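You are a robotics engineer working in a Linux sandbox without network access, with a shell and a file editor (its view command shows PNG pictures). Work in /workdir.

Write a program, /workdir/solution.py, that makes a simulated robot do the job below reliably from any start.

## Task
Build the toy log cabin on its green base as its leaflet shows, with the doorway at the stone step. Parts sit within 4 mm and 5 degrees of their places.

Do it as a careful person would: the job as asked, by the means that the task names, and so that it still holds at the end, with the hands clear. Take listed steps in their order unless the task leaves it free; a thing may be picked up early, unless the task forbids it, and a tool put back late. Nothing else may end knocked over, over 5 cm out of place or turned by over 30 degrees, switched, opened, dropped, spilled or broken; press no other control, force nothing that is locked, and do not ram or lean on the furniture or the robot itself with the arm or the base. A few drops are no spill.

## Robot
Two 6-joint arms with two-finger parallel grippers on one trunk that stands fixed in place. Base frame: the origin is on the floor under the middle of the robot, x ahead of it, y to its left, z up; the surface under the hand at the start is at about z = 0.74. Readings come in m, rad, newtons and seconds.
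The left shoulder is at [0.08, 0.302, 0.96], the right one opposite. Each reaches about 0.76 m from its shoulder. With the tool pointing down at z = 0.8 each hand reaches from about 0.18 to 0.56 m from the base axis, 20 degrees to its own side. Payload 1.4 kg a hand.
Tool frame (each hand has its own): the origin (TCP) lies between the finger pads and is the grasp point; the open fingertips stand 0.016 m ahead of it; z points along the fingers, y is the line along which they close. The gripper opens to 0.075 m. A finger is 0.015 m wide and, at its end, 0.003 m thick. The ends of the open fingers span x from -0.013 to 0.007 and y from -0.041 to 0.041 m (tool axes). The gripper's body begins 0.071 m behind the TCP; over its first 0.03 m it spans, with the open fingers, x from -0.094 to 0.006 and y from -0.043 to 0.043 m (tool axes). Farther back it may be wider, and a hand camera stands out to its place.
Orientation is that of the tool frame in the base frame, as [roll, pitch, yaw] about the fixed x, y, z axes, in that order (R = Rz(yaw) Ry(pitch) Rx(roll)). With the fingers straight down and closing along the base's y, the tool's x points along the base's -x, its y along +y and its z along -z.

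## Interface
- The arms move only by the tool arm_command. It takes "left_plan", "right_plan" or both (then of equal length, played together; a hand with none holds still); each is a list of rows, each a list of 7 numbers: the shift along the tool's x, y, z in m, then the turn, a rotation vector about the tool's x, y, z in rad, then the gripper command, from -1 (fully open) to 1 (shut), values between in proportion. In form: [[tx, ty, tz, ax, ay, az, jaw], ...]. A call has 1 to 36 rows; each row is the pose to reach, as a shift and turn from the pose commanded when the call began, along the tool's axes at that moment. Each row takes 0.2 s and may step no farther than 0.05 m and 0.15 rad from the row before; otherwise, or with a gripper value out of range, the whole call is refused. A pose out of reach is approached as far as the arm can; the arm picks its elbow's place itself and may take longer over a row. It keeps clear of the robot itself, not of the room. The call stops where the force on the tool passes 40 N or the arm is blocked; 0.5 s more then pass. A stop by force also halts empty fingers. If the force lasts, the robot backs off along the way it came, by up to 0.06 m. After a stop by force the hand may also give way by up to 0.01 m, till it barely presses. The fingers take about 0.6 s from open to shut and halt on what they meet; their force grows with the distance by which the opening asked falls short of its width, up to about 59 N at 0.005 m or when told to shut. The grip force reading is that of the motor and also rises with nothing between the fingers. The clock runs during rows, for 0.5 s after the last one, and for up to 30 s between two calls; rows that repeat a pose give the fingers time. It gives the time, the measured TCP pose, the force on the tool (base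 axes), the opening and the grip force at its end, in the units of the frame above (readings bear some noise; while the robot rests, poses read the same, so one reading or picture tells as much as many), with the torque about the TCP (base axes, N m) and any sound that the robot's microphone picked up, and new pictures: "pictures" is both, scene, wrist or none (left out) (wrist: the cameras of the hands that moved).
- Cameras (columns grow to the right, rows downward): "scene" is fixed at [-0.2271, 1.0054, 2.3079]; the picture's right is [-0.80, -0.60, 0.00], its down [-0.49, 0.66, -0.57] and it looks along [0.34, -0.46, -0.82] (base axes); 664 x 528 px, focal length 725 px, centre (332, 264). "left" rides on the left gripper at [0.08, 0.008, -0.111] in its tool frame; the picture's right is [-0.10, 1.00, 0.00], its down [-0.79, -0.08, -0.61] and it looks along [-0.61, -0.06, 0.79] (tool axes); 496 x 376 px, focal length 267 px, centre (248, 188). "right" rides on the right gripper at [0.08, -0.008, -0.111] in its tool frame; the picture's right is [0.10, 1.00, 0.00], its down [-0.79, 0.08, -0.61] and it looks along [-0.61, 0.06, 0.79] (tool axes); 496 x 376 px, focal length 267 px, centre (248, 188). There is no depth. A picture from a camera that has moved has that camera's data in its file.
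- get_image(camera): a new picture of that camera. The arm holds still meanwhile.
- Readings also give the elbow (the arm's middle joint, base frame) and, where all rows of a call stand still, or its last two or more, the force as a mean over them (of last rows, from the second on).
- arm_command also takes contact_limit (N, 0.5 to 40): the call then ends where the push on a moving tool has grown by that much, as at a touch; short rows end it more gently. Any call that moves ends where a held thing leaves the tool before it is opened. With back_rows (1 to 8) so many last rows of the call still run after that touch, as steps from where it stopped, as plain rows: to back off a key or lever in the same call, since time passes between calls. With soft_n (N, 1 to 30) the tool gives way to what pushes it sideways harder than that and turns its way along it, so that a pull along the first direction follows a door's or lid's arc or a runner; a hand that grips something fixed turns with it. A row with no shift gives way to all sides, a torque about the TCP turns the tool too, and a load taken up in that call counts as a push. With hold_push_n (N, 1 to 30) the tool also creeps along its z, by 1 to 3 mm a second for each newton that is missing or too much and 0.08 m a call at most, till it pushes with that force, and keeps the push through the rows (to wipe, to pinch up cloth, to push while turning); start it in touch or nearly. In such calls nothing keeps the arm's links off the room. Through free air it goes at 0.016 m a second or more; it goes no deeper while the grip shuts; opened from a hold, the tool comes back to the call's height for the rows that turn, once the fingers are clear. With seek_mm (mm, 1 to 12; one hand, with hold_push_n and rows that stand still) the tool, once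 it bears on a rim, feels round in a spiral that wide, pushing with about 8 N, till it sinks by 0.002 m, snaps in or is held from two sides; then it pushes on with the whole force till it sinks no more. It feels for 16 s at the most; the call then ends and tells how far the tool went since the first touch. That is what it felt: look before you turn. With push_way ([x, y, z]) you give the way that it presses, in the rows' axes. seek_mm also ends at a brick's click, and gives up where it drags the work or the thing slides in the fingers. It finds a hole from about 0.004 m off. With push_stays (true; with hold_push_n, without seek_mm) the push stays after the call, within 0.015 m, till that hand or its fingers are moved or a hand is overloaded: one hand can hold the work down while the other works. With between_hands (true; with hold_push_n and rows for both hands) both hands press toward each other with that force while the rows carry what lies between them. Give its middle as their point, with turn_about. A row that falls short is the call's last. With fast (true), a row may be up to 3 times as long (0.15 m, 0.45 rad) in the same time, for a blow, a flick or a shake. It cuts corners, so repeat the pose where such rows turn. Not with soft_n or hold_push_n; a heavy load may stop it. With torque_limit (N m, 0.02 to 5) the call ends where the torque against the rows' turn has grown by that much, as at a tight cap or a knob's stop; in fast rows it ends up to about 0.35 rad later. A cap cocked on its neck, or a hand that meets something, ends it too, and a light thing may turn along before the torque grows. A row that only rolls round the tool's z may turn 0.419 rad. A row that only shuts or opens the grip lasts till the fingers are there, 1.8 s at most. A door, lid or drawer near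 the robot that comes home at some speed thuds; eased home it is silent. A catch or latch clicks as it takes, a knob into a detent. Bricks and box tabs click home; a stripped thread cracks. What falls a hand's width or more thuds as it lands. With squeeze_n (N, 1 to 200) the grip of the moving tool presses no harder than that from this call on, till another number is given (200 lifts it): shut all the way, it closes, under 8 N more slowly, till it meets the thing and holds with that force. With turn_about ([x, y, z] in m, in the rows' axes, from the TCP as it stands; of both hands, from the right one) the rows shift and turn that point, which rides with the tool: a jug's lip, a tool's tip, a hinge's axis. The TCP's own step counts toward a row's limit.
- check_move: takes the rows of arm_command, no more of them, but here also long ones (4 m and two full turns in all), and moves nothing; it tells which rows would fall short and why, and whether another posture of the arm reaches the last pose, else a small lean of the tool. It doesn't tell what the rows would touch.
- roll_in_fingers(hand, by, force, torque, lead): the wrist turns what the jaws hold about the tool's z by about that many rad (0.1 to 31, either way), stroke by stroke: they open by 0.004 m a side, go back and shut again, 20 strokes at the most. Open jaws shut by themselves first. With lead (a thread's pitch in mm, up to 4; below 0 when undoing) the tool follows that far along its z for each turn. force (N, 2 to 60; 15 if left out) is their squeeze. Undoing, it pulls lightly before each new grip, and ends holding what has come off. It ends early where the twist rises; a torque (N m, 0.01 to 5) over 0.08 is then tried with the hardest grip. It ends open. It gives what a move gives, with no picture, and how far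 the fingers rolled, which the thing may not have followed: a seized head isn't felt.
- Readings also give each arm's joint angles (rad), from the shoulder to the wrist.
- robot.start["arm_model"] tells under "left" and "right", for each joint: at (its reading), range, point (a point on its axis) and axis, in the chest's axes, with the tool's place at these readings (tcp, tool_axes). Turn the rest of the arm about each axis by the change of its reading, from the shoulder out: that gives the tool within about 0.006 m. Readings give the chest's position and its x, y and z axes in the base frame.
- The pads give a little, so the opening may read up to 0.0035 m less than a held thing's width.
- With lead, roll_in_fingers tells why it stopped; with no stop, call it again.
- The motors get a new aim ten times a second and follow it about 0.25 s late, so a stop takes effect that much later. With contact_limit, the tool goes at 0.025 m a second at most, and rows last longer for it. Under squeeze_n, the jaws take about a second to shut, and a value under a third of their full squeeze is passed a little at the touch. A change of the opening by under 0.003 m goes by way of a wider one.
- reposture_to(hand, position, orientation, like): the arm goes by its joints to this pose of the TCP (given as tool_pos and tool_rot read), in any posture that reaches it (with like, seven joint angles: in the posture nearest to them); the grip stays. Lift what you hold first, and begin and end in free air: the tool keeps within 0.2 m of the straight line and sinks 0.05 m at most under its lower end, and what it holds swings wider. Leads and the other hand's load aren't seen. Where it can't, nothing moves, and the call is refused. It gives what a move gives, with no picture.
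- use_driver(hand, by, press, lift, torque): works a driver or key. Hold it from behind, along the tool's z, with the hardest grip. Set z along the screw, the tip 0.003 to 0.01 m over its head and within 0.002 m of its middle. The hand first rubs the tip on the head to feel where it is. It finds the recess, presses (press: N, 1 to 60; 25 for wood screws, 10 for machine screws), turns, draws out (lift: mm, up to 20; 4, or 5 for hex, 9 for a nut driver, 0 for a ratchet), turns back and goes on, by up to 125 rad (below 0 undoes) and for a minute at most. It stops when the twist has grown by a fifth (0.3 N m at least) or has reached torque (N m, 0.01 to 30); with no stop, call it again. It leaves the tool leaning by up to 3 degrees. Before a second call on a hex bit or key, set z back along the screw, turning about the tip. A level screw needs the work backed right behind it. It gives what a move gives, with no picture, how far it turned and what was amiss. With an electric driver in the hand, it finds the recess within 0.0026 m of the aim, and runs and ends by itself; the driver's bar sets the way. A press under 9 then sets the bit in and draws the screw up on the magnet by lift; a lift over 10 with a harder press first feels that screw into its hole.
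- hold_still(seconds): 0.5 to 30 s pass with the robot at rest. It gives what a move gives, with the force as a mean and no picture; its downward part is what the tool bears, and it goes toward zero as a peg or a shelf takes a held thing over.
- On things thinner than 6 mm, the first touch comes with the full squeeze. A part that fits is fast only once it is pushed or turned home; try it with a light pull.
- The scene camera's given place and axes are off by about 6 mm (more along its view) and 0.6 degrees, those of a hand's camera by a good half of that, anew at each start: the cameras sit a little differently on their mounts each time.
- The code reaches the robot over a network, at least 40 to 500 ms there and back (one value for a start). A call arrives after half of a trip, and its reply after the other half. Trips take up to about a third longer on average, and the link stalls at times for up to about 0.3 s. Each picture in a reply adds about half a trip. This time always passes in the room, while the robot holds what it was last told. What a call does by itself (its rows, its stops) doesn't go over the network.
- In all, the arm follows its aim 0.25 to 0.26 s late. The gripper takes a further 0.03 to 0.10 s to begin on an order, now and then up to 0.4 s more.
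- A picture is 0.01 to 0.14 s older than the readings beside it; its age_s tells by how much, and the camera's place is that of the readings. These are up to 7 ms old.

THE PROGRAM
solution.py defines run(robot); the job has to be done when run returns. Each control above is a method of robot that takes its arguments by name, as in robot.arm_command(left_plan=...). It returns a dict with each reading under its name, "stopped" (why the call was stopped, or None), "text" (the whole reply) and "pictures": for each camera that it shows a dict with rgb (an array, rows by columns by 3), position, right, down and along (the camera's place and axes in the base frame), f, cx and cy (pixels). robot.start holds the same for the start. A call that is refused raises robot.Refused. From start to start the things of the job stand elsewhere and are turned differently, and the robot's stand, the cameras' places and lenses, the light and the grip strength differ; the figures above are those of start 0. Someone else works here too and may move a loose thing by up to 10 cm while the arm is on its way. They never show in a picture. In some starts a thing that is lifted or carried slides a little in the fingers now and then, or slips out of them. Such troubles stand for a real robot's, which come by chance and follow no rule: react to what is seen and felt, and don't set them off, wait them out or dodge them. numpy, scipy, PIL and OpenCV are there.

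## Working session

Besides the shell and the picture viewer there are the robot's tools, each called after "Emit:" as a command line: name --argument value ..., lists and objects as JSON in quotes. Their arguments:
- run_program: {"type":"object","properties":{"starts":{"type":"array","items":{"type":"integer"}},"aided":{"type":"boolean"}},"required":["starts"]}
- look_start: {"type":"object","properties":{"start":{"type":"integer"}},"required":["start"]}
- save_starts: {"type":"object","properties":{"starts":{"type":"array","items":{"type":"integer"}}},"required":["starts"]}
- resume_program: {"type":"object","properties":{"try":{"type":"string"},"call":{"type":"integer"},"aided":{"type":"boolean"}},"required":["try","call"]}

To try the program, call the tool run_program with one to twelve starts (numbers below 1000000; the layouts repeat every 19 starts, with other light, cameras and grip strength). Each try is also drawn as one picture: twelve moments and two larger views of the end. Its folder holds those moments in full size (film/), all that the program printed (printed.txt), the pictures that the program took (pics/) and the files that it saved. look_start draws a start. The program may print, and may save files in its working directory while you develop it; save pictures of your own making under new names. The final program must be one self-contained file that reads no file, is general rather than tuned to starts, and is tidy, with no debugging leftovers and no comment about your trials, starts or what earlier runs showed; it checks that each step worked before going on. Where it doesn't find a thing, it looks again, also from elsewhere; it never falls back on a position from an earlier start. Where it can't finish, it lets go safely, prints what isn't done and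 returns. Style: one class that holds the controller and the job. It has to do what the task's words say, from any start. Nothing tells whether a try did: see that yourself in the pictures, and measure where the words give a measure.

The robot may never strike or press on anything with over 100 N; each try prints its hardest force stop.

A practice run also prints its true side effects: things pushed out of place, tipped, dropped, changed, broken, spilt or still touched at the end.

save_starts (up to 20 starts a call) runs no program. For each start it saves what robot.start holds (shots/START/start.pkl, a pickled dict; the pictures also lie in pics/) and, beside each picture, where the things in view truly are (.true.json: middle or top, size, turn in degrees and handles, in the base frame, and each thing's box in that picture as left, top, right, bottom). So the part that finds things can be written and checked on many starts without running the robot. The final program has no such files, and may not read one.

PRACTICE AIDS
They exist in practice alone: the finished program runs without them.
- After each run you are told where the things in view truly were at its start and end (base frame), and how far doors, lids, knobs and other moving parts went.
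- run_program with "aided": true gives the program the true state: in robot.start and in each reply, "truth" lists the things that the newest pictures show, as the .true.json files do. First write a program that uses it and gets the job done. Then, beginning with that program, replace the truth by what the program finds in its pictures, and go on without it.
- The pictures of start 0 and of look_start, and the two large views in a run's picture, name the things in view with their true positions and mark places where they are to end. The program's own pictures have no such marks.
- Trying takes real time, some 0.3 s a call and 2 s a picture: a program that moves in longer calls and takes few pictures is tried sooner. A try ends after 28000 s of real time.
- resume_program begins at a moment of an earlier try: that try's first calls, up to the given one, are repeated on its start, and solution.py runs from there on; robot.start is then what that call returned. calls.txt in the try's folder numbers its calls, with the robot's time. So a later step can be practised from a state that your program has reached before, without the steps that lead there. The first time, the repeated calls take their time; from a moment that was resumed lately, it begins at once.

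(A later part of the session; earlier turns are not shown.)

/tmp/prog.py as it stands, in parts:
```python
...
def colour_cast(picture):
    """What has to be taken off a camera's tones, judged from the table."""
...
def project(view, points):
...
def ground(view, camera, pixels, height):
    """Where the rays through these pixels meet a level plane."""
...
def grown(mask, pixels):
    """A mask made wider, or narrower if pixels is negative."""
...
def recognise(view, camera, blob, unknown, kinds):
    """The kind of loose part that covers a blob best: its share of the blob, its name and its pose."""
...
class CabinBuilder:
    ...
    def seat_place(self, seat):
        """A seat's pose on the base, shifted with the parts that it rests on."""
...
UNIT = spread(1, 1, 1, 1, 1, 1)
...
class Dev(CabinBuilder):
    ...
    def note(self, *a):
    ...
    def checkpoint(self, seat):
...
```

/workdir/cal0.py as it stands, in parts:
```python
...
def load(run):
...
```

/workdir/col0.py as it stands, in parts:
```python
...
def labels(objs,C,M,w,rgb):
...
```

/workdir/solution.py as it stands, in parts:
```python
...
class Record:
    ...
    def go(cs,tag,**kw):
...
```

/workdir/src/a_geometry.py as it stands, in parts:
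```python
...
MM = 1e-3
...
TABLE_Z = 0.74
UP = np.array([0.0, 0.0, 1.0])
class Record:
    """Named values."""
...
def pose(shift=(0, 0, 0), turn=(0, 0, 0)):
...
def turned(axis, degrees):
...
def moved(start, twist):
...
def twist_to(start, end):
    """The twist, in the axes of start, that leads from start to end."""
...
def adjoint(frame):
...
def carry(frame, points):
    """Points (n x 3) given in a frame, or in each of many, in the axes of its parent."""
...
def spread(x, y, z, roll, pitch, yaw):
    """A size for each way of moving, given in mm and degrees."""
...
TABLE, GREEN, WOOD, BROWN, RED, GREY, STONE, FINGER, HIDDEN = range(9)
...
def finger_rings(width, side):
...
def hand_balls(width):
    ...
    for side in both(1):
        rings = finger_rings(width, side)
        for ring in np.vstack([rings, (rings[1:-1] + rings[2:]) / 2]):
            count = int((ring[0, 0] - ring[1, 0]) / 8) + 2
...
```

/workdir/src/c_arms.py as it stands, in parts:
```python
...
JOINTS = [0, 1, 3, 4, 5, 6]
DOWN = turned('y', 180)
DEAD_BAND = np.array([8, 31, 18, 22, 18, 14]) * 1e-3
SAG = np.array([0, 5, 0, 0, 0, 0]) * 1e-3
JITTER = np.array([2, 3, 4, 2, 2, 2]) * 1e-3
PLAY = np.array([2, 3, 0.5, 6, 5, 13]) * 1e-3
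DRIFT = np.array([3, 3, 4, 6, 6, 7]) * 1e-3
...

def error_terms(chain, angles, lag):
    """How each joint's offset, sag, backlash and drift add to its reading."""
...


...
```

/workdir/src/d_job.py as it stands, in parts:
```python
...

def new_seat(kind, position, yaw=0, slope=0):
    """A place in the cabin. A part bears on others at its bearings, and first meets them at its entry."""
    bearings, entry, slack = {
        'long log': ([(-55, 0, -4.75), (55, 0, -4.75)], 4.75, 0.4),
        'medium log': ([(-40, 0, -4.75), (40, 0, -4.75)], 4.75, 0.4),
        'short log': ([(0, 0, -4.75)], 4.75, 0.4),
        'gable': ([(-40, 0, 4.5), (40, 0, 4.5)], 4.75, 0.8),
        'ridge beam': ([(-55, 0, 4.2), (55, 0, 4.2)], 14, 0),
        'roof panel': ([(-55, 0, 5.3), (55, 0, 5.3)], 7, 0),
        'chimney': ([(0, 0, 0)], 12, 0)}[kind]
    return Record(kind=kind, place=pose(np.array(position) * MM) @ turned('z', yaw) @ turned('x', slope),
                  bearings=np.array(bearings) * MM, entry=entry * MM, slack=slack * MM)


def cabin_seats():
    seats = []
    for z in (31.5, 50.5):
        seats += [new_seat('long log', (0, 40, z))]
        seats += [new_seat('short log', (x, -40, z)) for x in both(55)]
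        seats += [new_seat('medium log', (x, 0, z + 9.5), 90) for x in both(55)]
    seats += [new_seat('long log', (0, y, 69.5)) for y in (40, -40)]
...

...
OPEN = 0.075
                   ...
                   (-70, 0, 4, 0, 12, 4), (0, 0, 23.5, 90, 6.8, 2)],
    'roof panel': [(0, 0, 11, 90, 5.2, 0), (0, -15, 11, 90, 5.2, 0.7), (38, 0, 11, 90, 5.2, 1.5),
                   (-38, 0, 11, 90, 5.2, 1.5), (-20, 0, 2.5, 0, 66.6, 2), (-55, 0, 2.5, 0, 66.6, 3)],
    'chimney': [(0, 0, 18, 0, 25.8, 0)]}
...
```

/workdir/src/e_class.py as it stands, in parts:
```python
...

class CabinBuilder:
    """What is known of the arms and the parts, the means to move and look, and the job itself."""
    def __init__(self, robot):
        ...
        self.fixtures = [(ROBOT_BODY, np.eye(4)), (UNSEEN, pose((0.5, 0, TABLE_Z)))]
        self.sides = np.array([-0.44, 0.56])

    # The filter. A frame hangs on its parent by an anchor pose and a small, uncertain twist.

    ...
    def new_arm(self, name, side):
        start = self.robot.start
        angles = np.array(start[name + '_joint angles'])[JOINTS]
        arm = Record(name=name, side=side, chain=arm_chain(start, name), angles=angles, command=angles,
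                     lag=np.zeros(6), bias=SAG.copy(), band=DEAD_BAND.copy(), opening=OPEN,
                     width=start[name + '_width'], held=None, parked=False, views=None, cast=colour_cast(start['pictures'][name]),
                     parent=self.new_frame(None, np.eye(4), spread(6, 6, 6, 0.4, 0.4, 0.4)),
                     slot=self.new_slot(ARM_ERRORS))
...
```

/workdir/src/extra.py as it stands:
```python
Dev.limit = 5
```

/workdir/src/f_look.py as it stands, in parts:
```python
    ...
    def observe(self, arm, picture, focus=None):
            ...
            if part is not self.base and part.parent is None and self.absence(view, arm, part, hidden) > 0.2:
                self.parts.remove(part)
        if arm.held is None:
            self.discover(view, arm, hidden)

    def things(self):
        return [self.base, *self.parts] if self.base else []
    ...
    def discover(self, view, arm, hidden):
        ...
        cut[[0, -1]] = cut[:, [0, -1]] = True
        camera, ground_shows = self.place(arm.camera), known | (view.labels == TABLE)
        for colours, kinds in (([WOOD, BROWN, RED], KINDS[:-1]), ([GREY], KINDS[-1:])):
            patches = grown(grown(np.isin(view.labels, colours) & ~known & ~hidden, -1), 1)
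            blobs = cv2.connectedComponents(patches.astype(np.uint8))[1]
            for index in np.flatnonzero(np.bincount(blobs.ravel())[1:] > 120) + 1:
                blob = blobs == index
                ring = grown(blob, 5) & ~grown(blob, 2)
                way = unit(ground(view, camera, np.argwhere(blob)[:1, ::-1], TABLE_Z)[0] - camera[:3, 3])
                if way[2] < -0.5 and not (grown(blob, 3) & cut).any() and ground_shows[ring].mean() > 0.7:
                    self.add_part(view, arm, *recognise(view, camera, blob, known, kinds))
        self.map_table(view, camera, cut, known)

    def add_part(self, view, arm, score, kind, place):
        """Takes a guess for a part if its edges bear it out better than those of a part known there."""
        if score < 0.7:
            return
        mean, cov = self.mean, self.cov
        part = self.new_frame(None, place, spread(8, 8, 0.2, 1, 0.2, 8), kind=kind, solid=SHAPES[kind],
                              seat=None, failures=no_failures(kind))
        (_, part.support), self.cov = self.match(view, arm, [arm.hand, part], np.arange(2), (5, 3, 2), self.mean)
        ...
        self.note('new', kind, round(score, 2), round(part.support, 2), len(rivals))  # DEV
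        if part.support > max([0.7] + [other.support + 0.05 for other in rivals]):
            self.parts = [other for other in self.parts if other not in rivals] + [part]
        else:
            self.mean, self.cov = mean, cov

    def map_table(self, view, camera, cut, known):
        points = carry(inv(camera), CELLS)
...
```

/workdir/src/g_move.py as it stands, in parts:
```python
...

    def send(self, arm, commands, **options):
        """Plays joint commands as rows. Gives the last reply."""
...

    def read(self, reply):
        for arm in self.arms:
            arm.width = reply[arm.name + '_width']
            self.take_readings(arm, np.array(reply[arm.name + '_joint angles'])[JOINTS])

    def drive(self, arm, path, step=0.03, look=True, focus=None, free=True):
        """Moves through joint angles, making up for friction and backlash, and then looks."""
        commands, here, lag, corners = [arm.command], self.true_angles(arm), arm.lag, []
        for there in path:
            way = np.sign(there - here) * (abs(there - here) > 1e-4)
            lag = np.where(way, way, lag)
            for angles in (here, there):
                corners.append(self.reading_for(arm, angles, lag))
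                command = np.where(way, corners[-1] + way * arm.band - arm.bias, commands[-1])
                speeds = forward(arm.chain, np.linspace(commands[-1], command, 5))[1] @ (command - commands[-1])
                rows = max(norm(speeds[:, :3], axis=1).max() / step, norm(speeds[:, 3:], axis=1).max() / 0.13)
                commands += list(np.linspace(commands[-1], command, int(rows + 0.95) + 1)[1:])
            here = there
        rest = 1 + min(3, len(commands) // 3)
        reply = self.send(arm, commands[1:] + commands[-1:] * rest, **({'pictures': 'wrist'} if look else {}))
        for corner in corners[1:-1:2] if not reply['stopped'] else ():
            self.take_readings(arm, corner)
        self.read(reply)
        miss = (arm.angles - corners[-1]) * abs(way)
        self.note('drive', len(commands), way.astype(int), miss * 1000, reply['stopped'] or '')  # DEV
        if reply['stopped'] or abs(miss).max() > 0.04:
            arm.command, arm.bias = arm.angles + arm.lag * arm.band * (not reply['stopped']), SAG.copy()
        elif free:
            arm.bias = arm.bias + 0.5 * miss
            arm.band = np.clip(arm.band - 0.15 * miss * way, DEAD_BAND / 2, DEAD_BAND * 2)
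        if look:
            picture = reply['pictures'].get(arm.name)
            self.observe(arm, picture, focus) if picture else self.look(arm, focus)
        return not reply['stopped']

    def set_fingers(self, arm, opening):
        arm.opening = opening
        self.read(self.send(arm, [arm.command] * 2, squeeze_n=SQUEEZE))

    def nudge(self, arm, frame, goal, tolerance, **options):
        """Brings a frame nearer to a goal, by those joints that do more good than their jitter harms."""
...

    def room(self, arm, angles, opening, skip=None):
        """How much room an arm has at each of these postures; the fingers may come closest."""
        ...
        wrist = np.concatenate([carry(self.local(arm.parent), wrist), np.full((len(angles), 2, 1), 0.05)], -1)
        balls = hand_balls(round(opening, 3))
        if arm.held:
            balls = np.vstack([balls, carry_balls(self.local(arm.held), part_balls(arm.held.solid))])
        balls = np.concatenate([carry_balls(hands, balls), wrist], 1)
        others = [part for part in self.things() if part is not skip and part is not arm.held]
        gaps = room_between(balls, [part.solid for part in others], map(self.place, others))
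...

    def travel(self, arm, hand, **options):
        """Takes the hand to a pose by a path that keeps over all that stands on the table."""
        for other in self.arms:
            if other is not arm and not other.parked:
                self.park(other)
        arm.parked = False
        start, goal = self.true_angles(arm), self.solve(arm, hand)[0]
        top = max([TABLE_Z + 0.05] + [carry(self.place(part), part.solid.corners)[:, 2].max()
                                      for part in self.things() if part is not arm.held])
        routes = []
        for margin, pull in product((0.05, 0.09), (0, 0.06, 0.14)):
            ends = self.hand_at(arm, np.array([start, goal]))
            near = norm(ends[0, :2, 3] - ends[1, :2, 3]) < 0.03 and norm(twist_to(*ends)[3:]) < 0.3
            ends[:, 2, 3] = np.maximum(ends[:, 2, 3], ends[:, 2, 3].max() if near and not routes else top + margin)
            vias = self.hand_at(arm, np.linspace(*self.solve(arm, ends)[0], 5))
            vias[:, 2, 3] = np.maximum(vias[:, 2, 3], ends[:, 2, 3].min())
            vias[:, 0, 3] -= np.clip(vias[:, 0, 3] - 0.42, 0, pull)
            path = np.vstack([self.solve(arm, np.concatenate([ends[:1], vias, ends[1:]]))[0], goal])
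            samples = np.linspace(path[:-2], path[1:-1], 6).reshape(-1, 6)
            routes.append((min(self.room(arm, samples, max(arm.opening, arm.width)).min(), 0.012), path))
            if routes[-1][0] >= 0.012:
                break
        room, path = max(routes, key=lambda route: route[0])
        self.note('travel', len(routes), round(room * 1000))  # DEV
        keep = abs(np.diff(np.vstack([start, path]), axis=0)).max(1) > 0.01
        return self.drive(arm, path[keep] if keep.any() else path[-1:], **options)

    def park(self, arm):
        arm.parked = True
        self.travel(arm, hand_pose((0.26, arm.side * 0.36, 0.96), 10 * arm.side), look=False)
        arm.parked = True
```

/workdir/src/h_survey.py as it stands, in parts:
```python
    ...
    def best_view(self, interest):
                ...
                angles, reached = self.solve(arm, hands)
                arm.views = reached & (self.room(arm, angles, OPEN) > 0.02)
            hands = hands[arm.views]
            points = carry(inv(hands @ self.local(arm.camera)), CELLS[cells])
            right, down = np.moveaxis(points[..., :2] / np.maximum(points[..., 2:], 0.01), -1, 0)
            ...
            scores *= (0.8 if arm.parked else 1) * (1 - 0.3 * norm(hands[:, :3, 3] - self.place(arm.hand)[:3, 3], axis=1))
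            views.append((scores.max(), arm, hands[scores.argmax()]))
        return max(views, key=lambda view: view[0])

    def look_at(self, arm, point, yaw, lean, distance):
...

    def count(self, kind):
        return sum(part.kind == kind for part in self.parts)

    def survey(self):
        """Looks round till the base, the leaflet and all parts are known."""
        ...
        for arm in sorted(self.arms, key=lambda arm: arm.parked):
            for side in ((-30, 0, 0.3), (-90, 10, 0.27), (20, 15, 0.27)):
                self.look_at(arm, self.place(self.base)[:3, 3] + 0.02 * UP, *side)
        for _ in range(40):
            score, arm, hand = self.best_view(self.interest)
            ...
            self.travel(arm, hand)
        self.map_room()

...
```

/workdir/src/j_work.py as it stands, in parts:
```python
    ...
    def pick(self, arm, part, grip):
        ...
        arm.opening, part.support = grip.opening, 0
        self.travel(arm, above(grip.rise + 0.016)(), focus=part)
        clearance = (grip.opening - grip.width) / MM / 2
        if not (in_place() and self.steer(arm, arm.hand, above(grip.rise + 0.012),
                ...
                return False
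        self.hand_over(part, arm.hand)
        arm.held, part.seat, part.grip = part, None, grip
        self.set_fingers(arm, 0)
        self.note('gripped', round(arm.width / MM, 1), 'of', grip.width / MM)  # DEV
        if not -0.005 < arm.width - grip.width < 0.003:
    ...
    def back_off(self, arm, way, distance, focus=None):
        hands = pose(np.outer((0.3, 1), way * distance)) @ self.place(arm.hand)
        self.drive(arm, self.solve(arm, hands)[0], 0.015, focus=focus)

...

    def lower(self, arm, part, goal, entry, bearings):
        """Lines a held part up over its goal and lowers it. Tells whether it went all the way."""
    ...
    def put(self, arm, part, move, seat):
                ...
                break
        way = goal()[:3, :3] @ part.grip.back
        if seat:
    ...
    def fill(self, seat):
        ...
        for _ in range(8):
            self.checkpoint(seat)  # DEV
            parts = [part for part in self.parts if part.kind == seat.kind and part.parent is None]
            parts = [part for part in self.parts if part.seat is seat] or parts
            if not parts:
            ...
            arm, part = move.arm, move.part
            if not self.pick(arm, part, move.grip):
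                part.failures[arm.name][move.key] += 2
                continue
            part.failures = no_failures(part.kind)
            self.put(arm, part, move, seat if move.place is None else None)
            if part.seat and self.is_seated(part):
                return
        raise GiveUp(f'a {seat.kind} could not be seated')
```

```bash
cd /workdir
python3 - <<'E'
import re
def sub(path,old,new,count=1):
    s=open(path).read(); assert old in s,(path,old); open(path,'w').write(s.replace(old,new,count))
sub('src/c_arms.py','''DEAD_BAND = np.array([8, 31, 18, 22, 18, 14]) * 1e-3
SAG = np.array([0, 5, 0, 0, 0, 0]) * 1e-3
JITTER = np.array([2, 3, 4, 2, 2, 2]) * 1e-3
''','''SHOULDER = np.eye(6)[1]
SAG = np.array([1, 4, 3, 0, 0, 0]) * 1e-3
JITTER = np.array([2.3, 6, 5, 3.5, 2.2, 2]) * 1e-3
''')
sub('src/c_arms.py','''def error_terms(''','''def joint_readings(chain, reply, name):
    """An arm's joint angles, refined by the finer reading of its tool's pose."""
    angles = np.array(reply[name + '_joint angles'])[JOINTS]
    roll, pitch, yaw = pose(turn=np.diag(reply[name + '_tool_rot']))
    tool, twists, _ = forward(chain, angles)
    miss = twist_to(tool, pose(reply[name + '_tool_pos']) @ yaw @ pitch @ roll)
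    rows = twists.T * [60, 60, 60, 1.5, 1.5, 1.5]
    return angles + np.linalg.solve(rows @ twists + np.eye(6), rows @ miss)


def dead_band(chain, angles):
    """How far a command has to lead each joint to move it. Friction grows with the load."""
    points = forward(chain, angles)[2][:, :2]
    return np.r_[5, 62 * norm(points[4] - points[1:3], axis=1), 17.5, 15.5, 13.5] * 1e-3


def joint_steps(chain, start, end, step):
    """Joint angles from start to end, so close that the tool steps no farther than a row may."""
    speeds = forward(chain, np.linspace(start, end, 5))[1] @ (end - start)
    rows = max(norm(speeds[:, :3], axis=1).max() / step, norm(speeds[:, 3:], axis=1).max() / 0.14)
    return list(np.linspace(start, end, int(rows + 0.99) + 1)[1:])


def error_terms(''')
sub('src/a_geometry.py','''        rings = finger_rings(width, side)
        for ring in np.vstack''','''        rings = finger_rings(width, side) + [0, 0, 3]
        for ring in np.vstack''')
sub('src/e_class.py','''        angles = np.array(start[name + '_joint angles'])[JOINTS]
        arm = Record(name=name, side=side, chain=arm_chain(start, name), angles=angles, command=angles,
                     lag=np.zeros(6), bias=SAG.copy(), band=DEAD_BAND.copy(), opening=OPEN,
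                     width=start[name + '_width'], held=None, parked=False, views=None, cast=colour_cast(start['pictures'][name]),
''','''        chain = arm_chain(start, name)
        angles = joint_readings(chain, start, name)
        arm = Record(name=name, side=side, chain=chain, angles=angles, command=angles, trim=0.6,
                     lag=np.zeros(6), push=np.zeros((2, 6)), opening=OPEN, width=start[name + '_width'],
                     held=None, parked=False, views=None, cast=colour_cast(start['pictures'][name]),
''')
sub('src/e_class.py','''class CabinBuilder:''','''class Slipped(Exception):
    """A part has left the fingers."""


class CabinBuilder:''')
sub('src/e_class.py','''        self.sides = np.array([-0.44, 0.56])
''','''        self.sides = np.array([-0.44, 0.56])
        self.random = np.random.default_rng(0)
''')
s=open('src/g_move.py').read()
a=s.index('    def read(self'); b=s.index('    def room(self')
s=s[:a]+'''    def read(self, reply):
        for arm in self.arms:
            arm.width = reply[arm.name + '_width']
            self.take_readings(arm, joint_readings(arm.chain, reply, arm.name))

    def drive(self, arm, path, step=STRIDE, look=True, focus=None, free=True):
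        """Moves through joint angles, making up for friction and backlash, and then looks.

        Joints that are to stay get a command in the middle of their dead band, where they don't creep.
        """
        commands, corners = [arm.command], []
        here, lag, way = self.true_angles(arm), arm.lag, np.zeros(6)
        for there in path:
            way = np.where(abs(there - here) > 1e-4, np.sign(there - here), way)
            lag = np.where(way, way, lag)
            lead = way * (dead_band(arm.chain, there) + np.where(way > 0, *arm.push)) - SAG
            if step < STRIDE:
                commands += joint_steps(arm.chain, commands[-1], self.reading_for(arm, here, lag) + lead, STRIDE)
            corners.append(self.reading_for(arm, there, lag))
            commands += joint_steps(arm.chain, commands[-1], corners[-1] + lead, step)
            here = there
        rest = max(2 - len(commands), min(1 + look, len(commands) // 4))
        reply = self.send(arm, commands[1:] + commands[-1:] * rest, **({'pictures': 'wrist'} if look else {}))
        for corner in corners[:-1] if not reply['stopped'] else ():
            self.take_readings(arm, corner)
        self.read(reply)
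        miss = (arm.angles - corners[-1]) * abs(way)
        self.note('drive', len(commands) - 1 + rest, way.astype(int), miss * 1000, reply['stopped'] or '')  # DEV
        if reply['stopped']:
            arm.command, arm.trim = arm.angles, 1
        elif step == STRIDE:
            arm.command = arm.command + miss * np.where(abs(miss) > 0.025, 0.8, arm.trim)
            arm.push, arm.trim = arm.push / 2, 0.25
        elif free:
            arm.push = np.clip(arm.push - 0.5 * miss * way * np.array([way > 0, way < 0]), -0.005, 0.01)
        if arm.held and arm.width < arm.held.width / 2:
            raise Slipped
        if look:
            picture = reply['pictures'].get(arm.name)
            self.observe(arm, picture, focus) if picture else self.look(arm, focus)
        return not reply['stopped']

    def relax(self, arm, **options):
        self.drive(arm, [self.true_angles(arm)], CREEP, **options)

    def set_fingers(self, arm, opening):
        slack = joint_steps(arm.chain, arm.command, arm.angles - SAG, STRIDE) or [arm.command]
        self.read(self.send(arm, slack + slack[-1:], opening, squeeze_n=SQUEEZE))

    def joint_twists(self, arm, frame):
        """A frame's twist for each joint's turn, as columns."""
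        return adjoint(inv(self.place(frame)) @ self.place(arm)) @ forward(arm.chain, self.true_angles(arm))[1]

    def nudge(self, arm, frame, goal, gauge):
        """Brings a frame nearer to a goal, by those joints that do more good than their jitter harms."""
        angles = self.true_angles(arm)
        in_tool = inv(self.place(arm)) @ self.place(frame)
        shoulder = self.local(arm.parent)
        choices = []
        for used in np.array(list(product((0, 1), repeat=6)))[1:]:
            there = angles
            for _ in range(2):
                tool, twists, _ = forward(arm.chain, there)
                miss = gauge @ twist_to(shoulder @ tool @ in_tool, goal)
                effects = gauge @ adjoint(inv(in_tool)) @ twists * used
                turn = np.linalg.solve(effects.T @ effects + 100 * np.eye(6), effects.T @ miss)
                there = there + turn
            choices.append((((miss - effects @ turn) ** 2).sum() + ((effects * JITTER) ** 2).sum(), there))
        return self.drive(arm, [min(choices, key=lambda choice: choice[0])[1]], CREEP, look=False)

    def misfit(self, frame, goal, gauge):
        """How far a frame is from a goal. A gauge turns a twist into shares of what is allowed."""
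        self.note('miss', twist_to(self.place(frame), goal) / UNIT, (gauge @ twist_to(self.place(frame), goal)))  # DEV
        return abs(gauge @ twist_to(self.place(frame), goal)).max()

    def settle(self, arm, frame, goal, gauge, tries):
        """Nudges a frame to a goal by the arm's readings alone."""
        for done in range(tries):
            if self.misfit(frame, goal, gauge) < 1 + done / 15 or not self.nudge(arm, frame, goal, gauge):
                break

    def steer(self, arm, frame, goal, gauge, focus):
        """Settles and looks till a frame is seen at its goal, which is asked for anew after each look."""
        for done in range(4):
            if self.misfit(frame, goal(), gauge) < 1.2 + done / 8:
                return True
            if done == 3 or norm(twist_to(self.place(frame), goal())[:3]) > 0.08:
                return False
            self.settle(arm, frame, goal(), gauge, 6)
            self.relax(arm, focus=focus)

'''+s[b:]
a=s.index('    def send(self'); b=s.index('    def read(self')
s=s[:a]+'''    def send(self, arm, commands, opening=None, **options):
        """Plays joint commands as rows; a new opening comes with the last. Gives the last reply."""
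        for first in range(0, len(commands), 36):
            tools = forward(arm.chain, np.array([arm.command, *commands[first:first + 36]]))[0]
            rows = np.c_[twist_to(tools[0], tools[1:]), np.full(len(tools) - 1, 1 - 2 * arm.opening / OPEN)]
            last = first + 36 >= len(commands)
            if last and opening is not None:
                arm.opening, rows[-1, 6] = opening, 1 - 2 * opening / OPEN
            reply = self.robot.arm_command(**{arm.name + '_plan': rows.tolist()}, **(options if last else {}))
            arm.command = commands[first:first + 36][-1]
            if reply['stopped']:
                break
        return reply

'''+s[b:]
a=s.index('    def travel(self'); b=s.index('    def park(self')
s=s[:a]+'''    def travel(self, arm, hand, **options):
        """Takes the hand to a pose by the lowest path that keeps well over all that stands on the table."""
        for other in self.arms:
            if other is not arm and not other.parked:
                self.park(other)
        arm.parked = False
        start, goal = self.true_angles(arm), self.solve(arm, hand)[0]
        ends = self.hand_at(arm, np.array([start, goal]))
        hang = carry(ends, self.hand_cloud(arm, arm.opening)[:, :3])[..., 2].min(1) - ends[:, 2, 3]
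        near = norm(ends[0, :2, 3] - ends[1, :2, 3]) < 0.03 and norm(twist_to(*ends)[3:]) < 0.3
        floor = ends[:, 2, 3].max() if near else TABLE_Z + 0.064 - hang.min()
        routes = []
        for pull, height in product((0, 0.06, 0.14), floor + np.arange(0, 0.17, 0.02)):
            tops = ends.copy()
            tops[:, 2, 3] = np.maximum(ends[:, 2, 3], height)
            vias = self.hand_at(arm, np.linspace(*self.solve(arm, tops)[0], 4))
            vias[:, 2, 3] = np.linspace(*tops[:, 2, 3], 4)
            vias[:, 0, 3] -= np.clip(vias[:, 0, 3] - 0.42, 0, pull)
            path = np.vstack([self.solve(arm, np.concatenate([tops[:1], vias, tops[1:]]))[0], goal])
            samples = np.linspace(path[:-2], path[1:-1], 7).reshape(-1, 6)
            room = self.room(arm, samples, max(arm.opening, arm.width)).min()
            routes.append((room, path))
            if room >= (0.008 if near else 0.016):
                break
        room, path = max(routes, key=lambda route: route[0])
        self.note('travel', len(routes), round(room * 1000))  # DEV
        for i in reversed(range(len(path) - 1)):
            path[i] = np.where(abs(path[i] - path[i + 1]) < 0.01, path[i + 1], path[i])
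        return self.drive(arm, path, **options)

'''+s[b:]
s=s.replace('''        balls = hand_balls(round(opening, 3))
        if arm.held:
            balls = np.vstack([balls, carry_balls(self.local(arm.held), part_balls(arm.held.solid))])
        balls = np.concatenate([carry_balls(hands, balls), wrist], 1)
''','''        balls = np.concatenate([carry_balls(hands, self.hand_cloud(arm, opening)), wrist], 1)
''')
s=s.replace('''    def room(self''','''    def hand_cloud(self, arm, opening):
        """The balls that stand for a hand and what it holds."""
        held = [carry_balls(self.local(arm.held), part_balls(arm.held.solid))] if arm.held else []
        return np.vstack([hand_balls(round(opening, 3)), *held])

    def room(self''')
open('src/g_move.py','w').write(s)
sub('src/c_arms.py','''SHOULDER =''','''STRIDE, CREEP = 0.042, 0.009
SHOULDER =''')

# seats and tolerances
s=open('src/d_job.py').read()
a=s.index('def new_seat'); b=s.index('def cabin_seats')
s=s[:a]+'''def new_seat(kind, position, yaw=0, slope=0):
    """A place in the cabin. A part bears on others at its bearings, with some slack.

    It comes down in stages, each with three heights over the seat: where it is lined up,
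    where it has to pass a rim, and how far down it then has to get.
    """
    notch = [(8.5, 4.75, 1.2)]
    bearings, stages, slack = {
        'long log': ([(-55, 0, -4.75), (55, 0, -4.75)], notch, 0.4),
        'medium log': ([(-40, 0, -4.75), (40, 0, -4.75)], notch, 0.4),
        'short log': ([(0, 0, -4.75)], notch, 0.4),
        'gable': ([(-40, 0, 4.5), (40, 0, 4.5)], notch, 0.8),
        'ridge beam': ([(-55, 0, 4.2), (55, 0, 4.2)], [(17.5, 9.9, 8.2), (6.5, 4.2, 1.2)], 0),
        'roof panel': ([(-55, 0, 5.3), (55, 0, 5.3)], [(14, 3, 1.5)], 0),
        'chimney': ([(0, 0, 0)], [(15.5, 12, 9.5), (4, 2, 1.5)], 0)}[kind]
    return Record(kind=kind, place=pose(np.array(position) * MM) @ turned('z', yaw) @ turned('x', slope),
                  bearings=np.array(bearings) * MM, stages=np.array(stages) * MM, slack=slack * MM)


'''+s[b:]
a=s.index('FINE = ')
s=s[:a]+'''FINE = {'long log': spread(0.7, 0.7, 2, 3, 0.8, 0.45), 'medium log': spread(0.7, 0.7, 2, 3, 1, 0.6),
        'short log': spread(0.8, 0.8, 2, 3, 2, 1.5), 'gable': spread(0.7, 0.6, 2, 1.5, 1, 0.5),
        'ridge beam': spread(0.7, 0.35, 2, 2, 0.8, 0.25), 'roof panel': spread(1.2, 0.9, 2.5, 1.5, 0.8, 0.6),
        'chimney': spread(0.4, 0.4, 2, 1.5, 1.5, 1.5)}
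'''
s=s.replace("(0, 0, 11, 90, 5.2, 0), (0, -15, 11, 90, 5.2, 0.7), (38, 0, 11, 90, 5.2, 1.5),\n                   (-38, 0, 11, 90, 5.2, 1.5)","(0, 0, 10, 90, 5.2, 0), (0, -15, 10, 90, 5.2, 0.7), (38, 0, 10, 90, 5.2, 1.5),\n                   (-38, 0, 10, 90, 5.2, 1.5)")
open('src/d_job.py','w').write(s)

s=open('src/j_work.py').read()
a=s.index('        clearance = (grip'); b=s.index('        self.hand_over(part, arm.hand)')
s=s[:a]+'''        rough = np.diag(1 / spread(7, (grip.opening - grip.width) / MM / 4, 7, 3, 3, 3))
        if not (in_place() and self.steer(arm, arm.hand, above(grip.rise + 0.013), rough, part) and in_place()):
            return False
        fine = np.diag(1 / spread(2.5, 2, 1.5, 2, 2.5, 2))
        self.settle(arm, arm.hand, above(0)(), fine, 4)
        if self.misfit(arm.hand, above(0)(), fine) > 2:
            return False
'''+s[b:]
s=s.replace("above(grip.rise + 0.016)()","above(grip.rise + 0.015)()")
s=s.replace('''        self.note('gripped',''','''        part.width = arm.width
        self.note('gripped',''')
s=s.replace("self.solve(arm, hands)[0], 0.015, focus=focus)","self.solve(arm, hands)[0], 2 * CREEP, focus=focus)")
a=s.index('    def lower(self'); b=s.index('        way = goal()[:3, :3]')
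s=s[:a]+'''    def press(self, arm, part, height):
        """Lowers a held part by the shoulder alone, a little firmer each time, till it is this low."""
        for firmness in (0.001, 0.003, 0.005):
            place = self.place(part)
            if place[2, 3] > height:
                rise = place[2, :3] @ self.joint_twists(arm, part)[:3, 1]
                turn = SHOULDER * (height - firmness - place[2, 3]) / rise
                self.drive(arm, [self.true_angles(arm) + turn], CREEP, look=False, free=False)
        return self.place(part)[2, 3] < height + MM

    def lower(self, arm, part, goal, stages, tolerance):
        """Lines a held part up so that the shoulder's arc leads it past each rim, and lowers it."""
        upright = adjoint(inv(level(goal(), goal()[2, 3])) @ goal())
        for hover, rim, depth in stages:
            arc = self.joint_twists(arm, part)[:, 1]
            arc /= (upright @ arc)[2]
            shear = np.eye(6) - np.outer(upright @ arc - np.eye(6)[2], np.eye(6)[2])
            self.steer(arm, part, lambda: moved(pose(rim * UP) @ goal(), arc * (hover - rim)),
                       shear @ upright / tolerance[:, None], part)
            passed = self.press(arm, part, goal()[2, 3] + depth)
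            self.loosen(self.base, spread(0.3, 0.3, 0, 0, 0, 0.1))
            self.loosen(part, spread(0.2, 0.2, 0.2, 0.5, 0.5, 0.2))
            self.relax(arm, focus=part)
            self.note('lower', passed, twist_to(goal(), self.place(part)) / UNIT)  # DEV
            if self.place(part)[2, 3] > goal()[2, 3] + depth + MM:
                break
            tolerance = tolerance * [1, 2, 1, 1, 1, 2]

    def put(self, arm, part, move, seat):
        """Sets a held part into its seat, or down on a spot of the table, and lets go."""
        def goal():
            return moved((self.place(self.base) @ self.seat_place(seat) if seat else move.place) @ move.turn, aside)

        stages, bearings = (seat.stages, seat.bearings) if seat else (np.array([(8, 0, 0.8)]) * MM, np.zeros((1, 3)))
        tolerance, aside = FINE[part.kind] * (1 if seat else [4, 4, 2, 1, 1, 4]), np.zeros(6)
        self.loosen(part, spread(0.3, 0.3, 0.3, 0.4, 0.4, 0.3))
        self.travel(arm, pose((stages[0, 0] + 0.01) * UP) @ goal() @ inv(self.local(part)), focus=part)
        for attempt in range(6):
            self.lower(arm, part, goal, stages, tolerance)
            if (carry(self.place(part), bearings) - carry(goal(), bearings))[:, 2].max() < 0.0026:
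                break
            self.back_off(arm, UP, stages[0, 0] + 0.002 + goal()[2, 3] - self.place(part)[2, 3], part)
            aside = self.random.uniform(-1, 1, 6) * tolerance * [1, 1, 0, 0, 0, 1] * min(attempt / 2, 1.5)
        aside = np.zeros(6)
'''+s[b:]
s=s.replace('''            self.checkpoint(seat)  # DEV
''','''            self.checkpoint(seat)  # DEV
            self.search()
''')
s=s.replace('''            if not self.pick(arm, part, move.grip):
                part.failures[arm.name][move.key] += 2
                continue
            part.failures = no_failures(part.kind)
            self.put(arm, part, move, seat if move.place is None else None)
''','''            try:
                if not self.pick(arm, part, move.grip):
                    part.failures[arm.name][move.key] += 2
                    continue
                part.failures = no_failures(part.kind)
                self.put(arm, part, move, seat if move.place is None else None)
            except Slipped:
                self.note('SLIPPED')  # DEV
                self.let_go(arm, None)
                self.forget(part)
                self.back_off(arm, UP, 0.04)
''')
open('src/j_work.py','w').write(s)

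s=open('src/f_look.py').read()
s=s.replace("                self.parts.remove(part)\n","                self.forget(part)\n")
s=s.replace('''    def things(self):''','''    def forget(self, part):
        """Strikes a part off the list, and makes the table round its last place worth a look."""
        self.note('forget', part.kind)  # DEV
        self.parts.remove(part)
        self.interest += 0.1 + 2 * (norm(CELLS[:, :2] - self.place(part)[:2, 3], axis=1) < 0.15)
        for arm in self.arms:
            arm.views = None

    def things(self):''')
a=s.index('        camera, ground_shows'); b=s.index('    def add_part')
s=s[:a]+'''        camera, ground_shows = self.place(arm.camera), known | (view.labels == TABLE)
        odd = np.zeros_like(cut)
        for colours, kinds in (([WOOD, BROWN, RED], KINDS[:-1]), ([GREY], KINDS[-1:])):
            patches = grown(grown(np.isin(view.labels, colours) & ~known & ~hidden, -1), 1)
            blobs = cv2.connectedComponents(patches.astype(np.uint8))[1]
            for index in np.flatnonzero(np.bincount(blobs.ravel())[1:] > 120) + 1:
                blob = blobs == index
                ring = grown(blob, 5) & ~grown(blob, 2) & ~cut
                if not ring.any() or ground_shows[ring].mean() < 0.7:
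                    continue
                corners = ground(view, camera, np.argwhere(blob)[::20, ::-1], TABLE_Z)
                if norm(corners - camera[:3, 3], axis=1).max() < 2.4 * (camera[2, 3] - TABLE_Z):
                    odd |= blob & (GREY not in colours and norm(np.ptp(corners, axis=0)) < 0.25)
                    if not (grown(blob, 3) & cut).any():
                        self.add_part(view, arm, *recognise(view, camera, blob, known, kinds))
        known = grown(np.any([self.outline(view, arm, part) for part in self.things()], 0), 4)
        self.map_table(view, camera, cut, known, grown(odd & ~known, -3))

'''+s[b:]
s=s.replace('''        if part.support > max([0.7] + [other.support + 0.05 for other in rivals]):
            self.parts = [other for other in self.parts if other not in rivals] + [part]
        else:
            self.mean, self.cov = mean, cov
''','''        if part.support < max([0.7] + [other.support + 0.05 for other in rivals]):
            self.mean, self.cov = mean, cov
        elif [other.kind for other in rivals] == [kind]:
            same = rivals[0]
            turns = part.solid.symmetries
            turn = turns[np.trace(inv(self.place(same)) @ self.place(part) @ turns, axis1=1, axis2=2).argmax()]
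            self.reset(same, part, turn, np.zeros(6))
            self.hand_over(same, None)
            same.support, self.mean, self.cov = part.support, self.mean[:-6], self.cov[:-6, :-6]
        else:
            self.parts = [other for other in self.parts if other not in rivals] + [part]
''')
a=s.index('    def map_table')
s=s[:a]+'''    def map_table(self, view, camera, cut, known, odd):
        """Notes where the table shows. Round odd patches, which no known part explains, interest grows."""
        points = carry(inv(camera), CELLS)
        x, y = np.clip(project(view, points), 0, view.size - 1).astype(int).T
        seen = ~cut[y, x] & (norm(points, axis=1) < 2.5 * (camera[2, 3] - TABLE_Z))
        self.table += np.where(view.labels[y, x] == TABLE, 1, -0.3 * ~known[y, x]) * seen
        round_odd = grown((seen & odd[y, x]).reshape(len(CELL_X), -1), 7).ravel()
        self.interest = np.where(round_odd, 3, self.interest * np.where(seen, 0.08, 1))
'''
open('src/f_look.py','w').write(s)

s=open('src/h_survey.py').read()
s=s.replace('''                arm.views = reached & (self.room(arm, angles, OPEN) > 0.02)
            hands = hands[arm.views]
''','''                arm.views = 1.0 * (reached & (self.room(arm, angles, OPEN) > 0.02))
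            usable = np.flatnonzero(arm.views)
            hands = hands[usable]
''')
s=s.replace('''            views.append((scores.max(), arm, hands[scores.argmax()]))
        return max(views, key=lambda view: view[0])
''','''            scores *= arm.views[usable]
            views.append((scores.max(), arm, hands[scores.argmax()], usable[scores.argmax()]))
        score, arm, hand, best = max(views, key=lambda view: view[0])
        arm.views[(np.hypot(x - x[best], y - y[best]) < 0.09) & (yaw == yaw[best])] *= 0.5
        return score, arm, hand
''')
a=s.index('    def count(self'); b=s.index('    def survey(self')
s=s[:a]+'''    def search(self, enough=np.inf):
        """Looks where there is most to see, till all parts are known and no view is worth enough."""
        for _ in range(30):
            kinds = [part.kind for part in self.parts]
            missing = any(kinds.count(kind) < sum(seat.kind == kind for seat in SEATS) for kind in KINDS)
            if not missing and enough == np.inf:
                return
            score, arm, hand = self.best_view(self.interest)
            self.note('survey', round(score), len(kinds))  # DEV
            if score < (1 if missing else enough):
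                return
            arm.opening = OPEN
            self.travel(arm, hand)

'''+s[b:]
a=s.index('        for _ in range(40):'); b=s.index('        self.map_room()')
s=s[:a]+"        self.search(40)\n"+s[b:]
s=s.replace("((-30, 0, 0.3), (-90, 10, 0.27), (20, 15, 0.27))","((-80, 5, 0.28), (15, 15, 0.28))")
open('src/h_survey.py','w').write(s)
E
sed -i 's/^Dev.limit = 5/Dev.limit = 18/' src/extra.py; ./build.sh dev; cat > t4.py <<'E'
from load import *
for n in (9,10,12,13,16,22,33,205):
    b,arm,p,f=picture(8,n); t=time.time()
    b.observe(arm,p,f); print(n,len(b.parts),(b.interest==3).sum()//16,round(time.time()-t,1))
E
python3 t4.py 2>&1 | grep -v " fit \|seen"
```

```text
1645 solution.py
c0 p9 new short log 0.96 0.99 0
9 6 46 0.9
c0 p10 new long log 0.99 0.96 0
c0 p10 new short log 0.99 0.99 0
c0 p10 new short log 1.0 1.0 0
10 9 13 1.3
12 11 76 0.5
c0 p13 new gable 0.92 0.94 0
13 12 79 0.8
c0 p16 new roof panel 0.97 0.97 0
16 13 0 0.8
c0 p22 new short log 0.99 0.96 0
c0 p22 new ridge beam 0.97 0.99 0
c0 p22 new chimney 0.95 0.94 0
22 16 31 1.2
c0 p33 new long log 0.99 0.98 0
33 17 45 0.8
c0 p205 new medium log 0.99 0.79 1
205 17 0 1.3
```

```bash
cd /workdir && ls && wc -l src/*.py && cat build.sh && ls runs
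```

```text
__pycache__
a1.py
a2.py
a3.py
a4.py
a5.py
a6.py
a7.py
a8.py
b9.pkl
build.sh
c9.pkl
cal0.py
cal1.py
cal2.py
cal3.py
col0.py
col1.py
col2.py
cols.npy
e1.py
e2.py
e3.py
e4.py
err0.py
err1.py
exp_lib.py
f.pkl
kin.py
load.py
m1.py
mont.py
pics
runs
scams.pkl
shots
solution.py
src
start0
t0.py
t1.py
t2.py
t3.py
t4.py
top0.py
v
vis0.py
  227 src/a_geometry.py
  280 src/b_vision.py
  111 src/c_arms.py
  130 src/d_job.py
   93 src/dev.py
  151 src/e_class.py
    1 src/extra.py
  160 src/f_look.py
  179 src/g_move.py
   74 src/h_survey.py
   81 src/i_plan.py
  138 src/j_work.py
   19 src/z_run.py
 1644 total
#!/bin/bash
# build.sh dev [resume-state] | final
cd /workdir
if [ "$1" = final ]; then cat src/[a-z]_*.py | grep -v '# DEV$' > solution.py
else (cat src/[a-z]_*.py src/dev.py; echo "RESUME = '$2'"; cat src/extra.py 2>/dev/null) > solution.py; fi
python3 -m py_compile solution.py && wc -l solution.py
002_start6
003_start10
004_start10
005_start9
006_start9
007_start13
008_start5
009_start5
010_start5
011_start5
```

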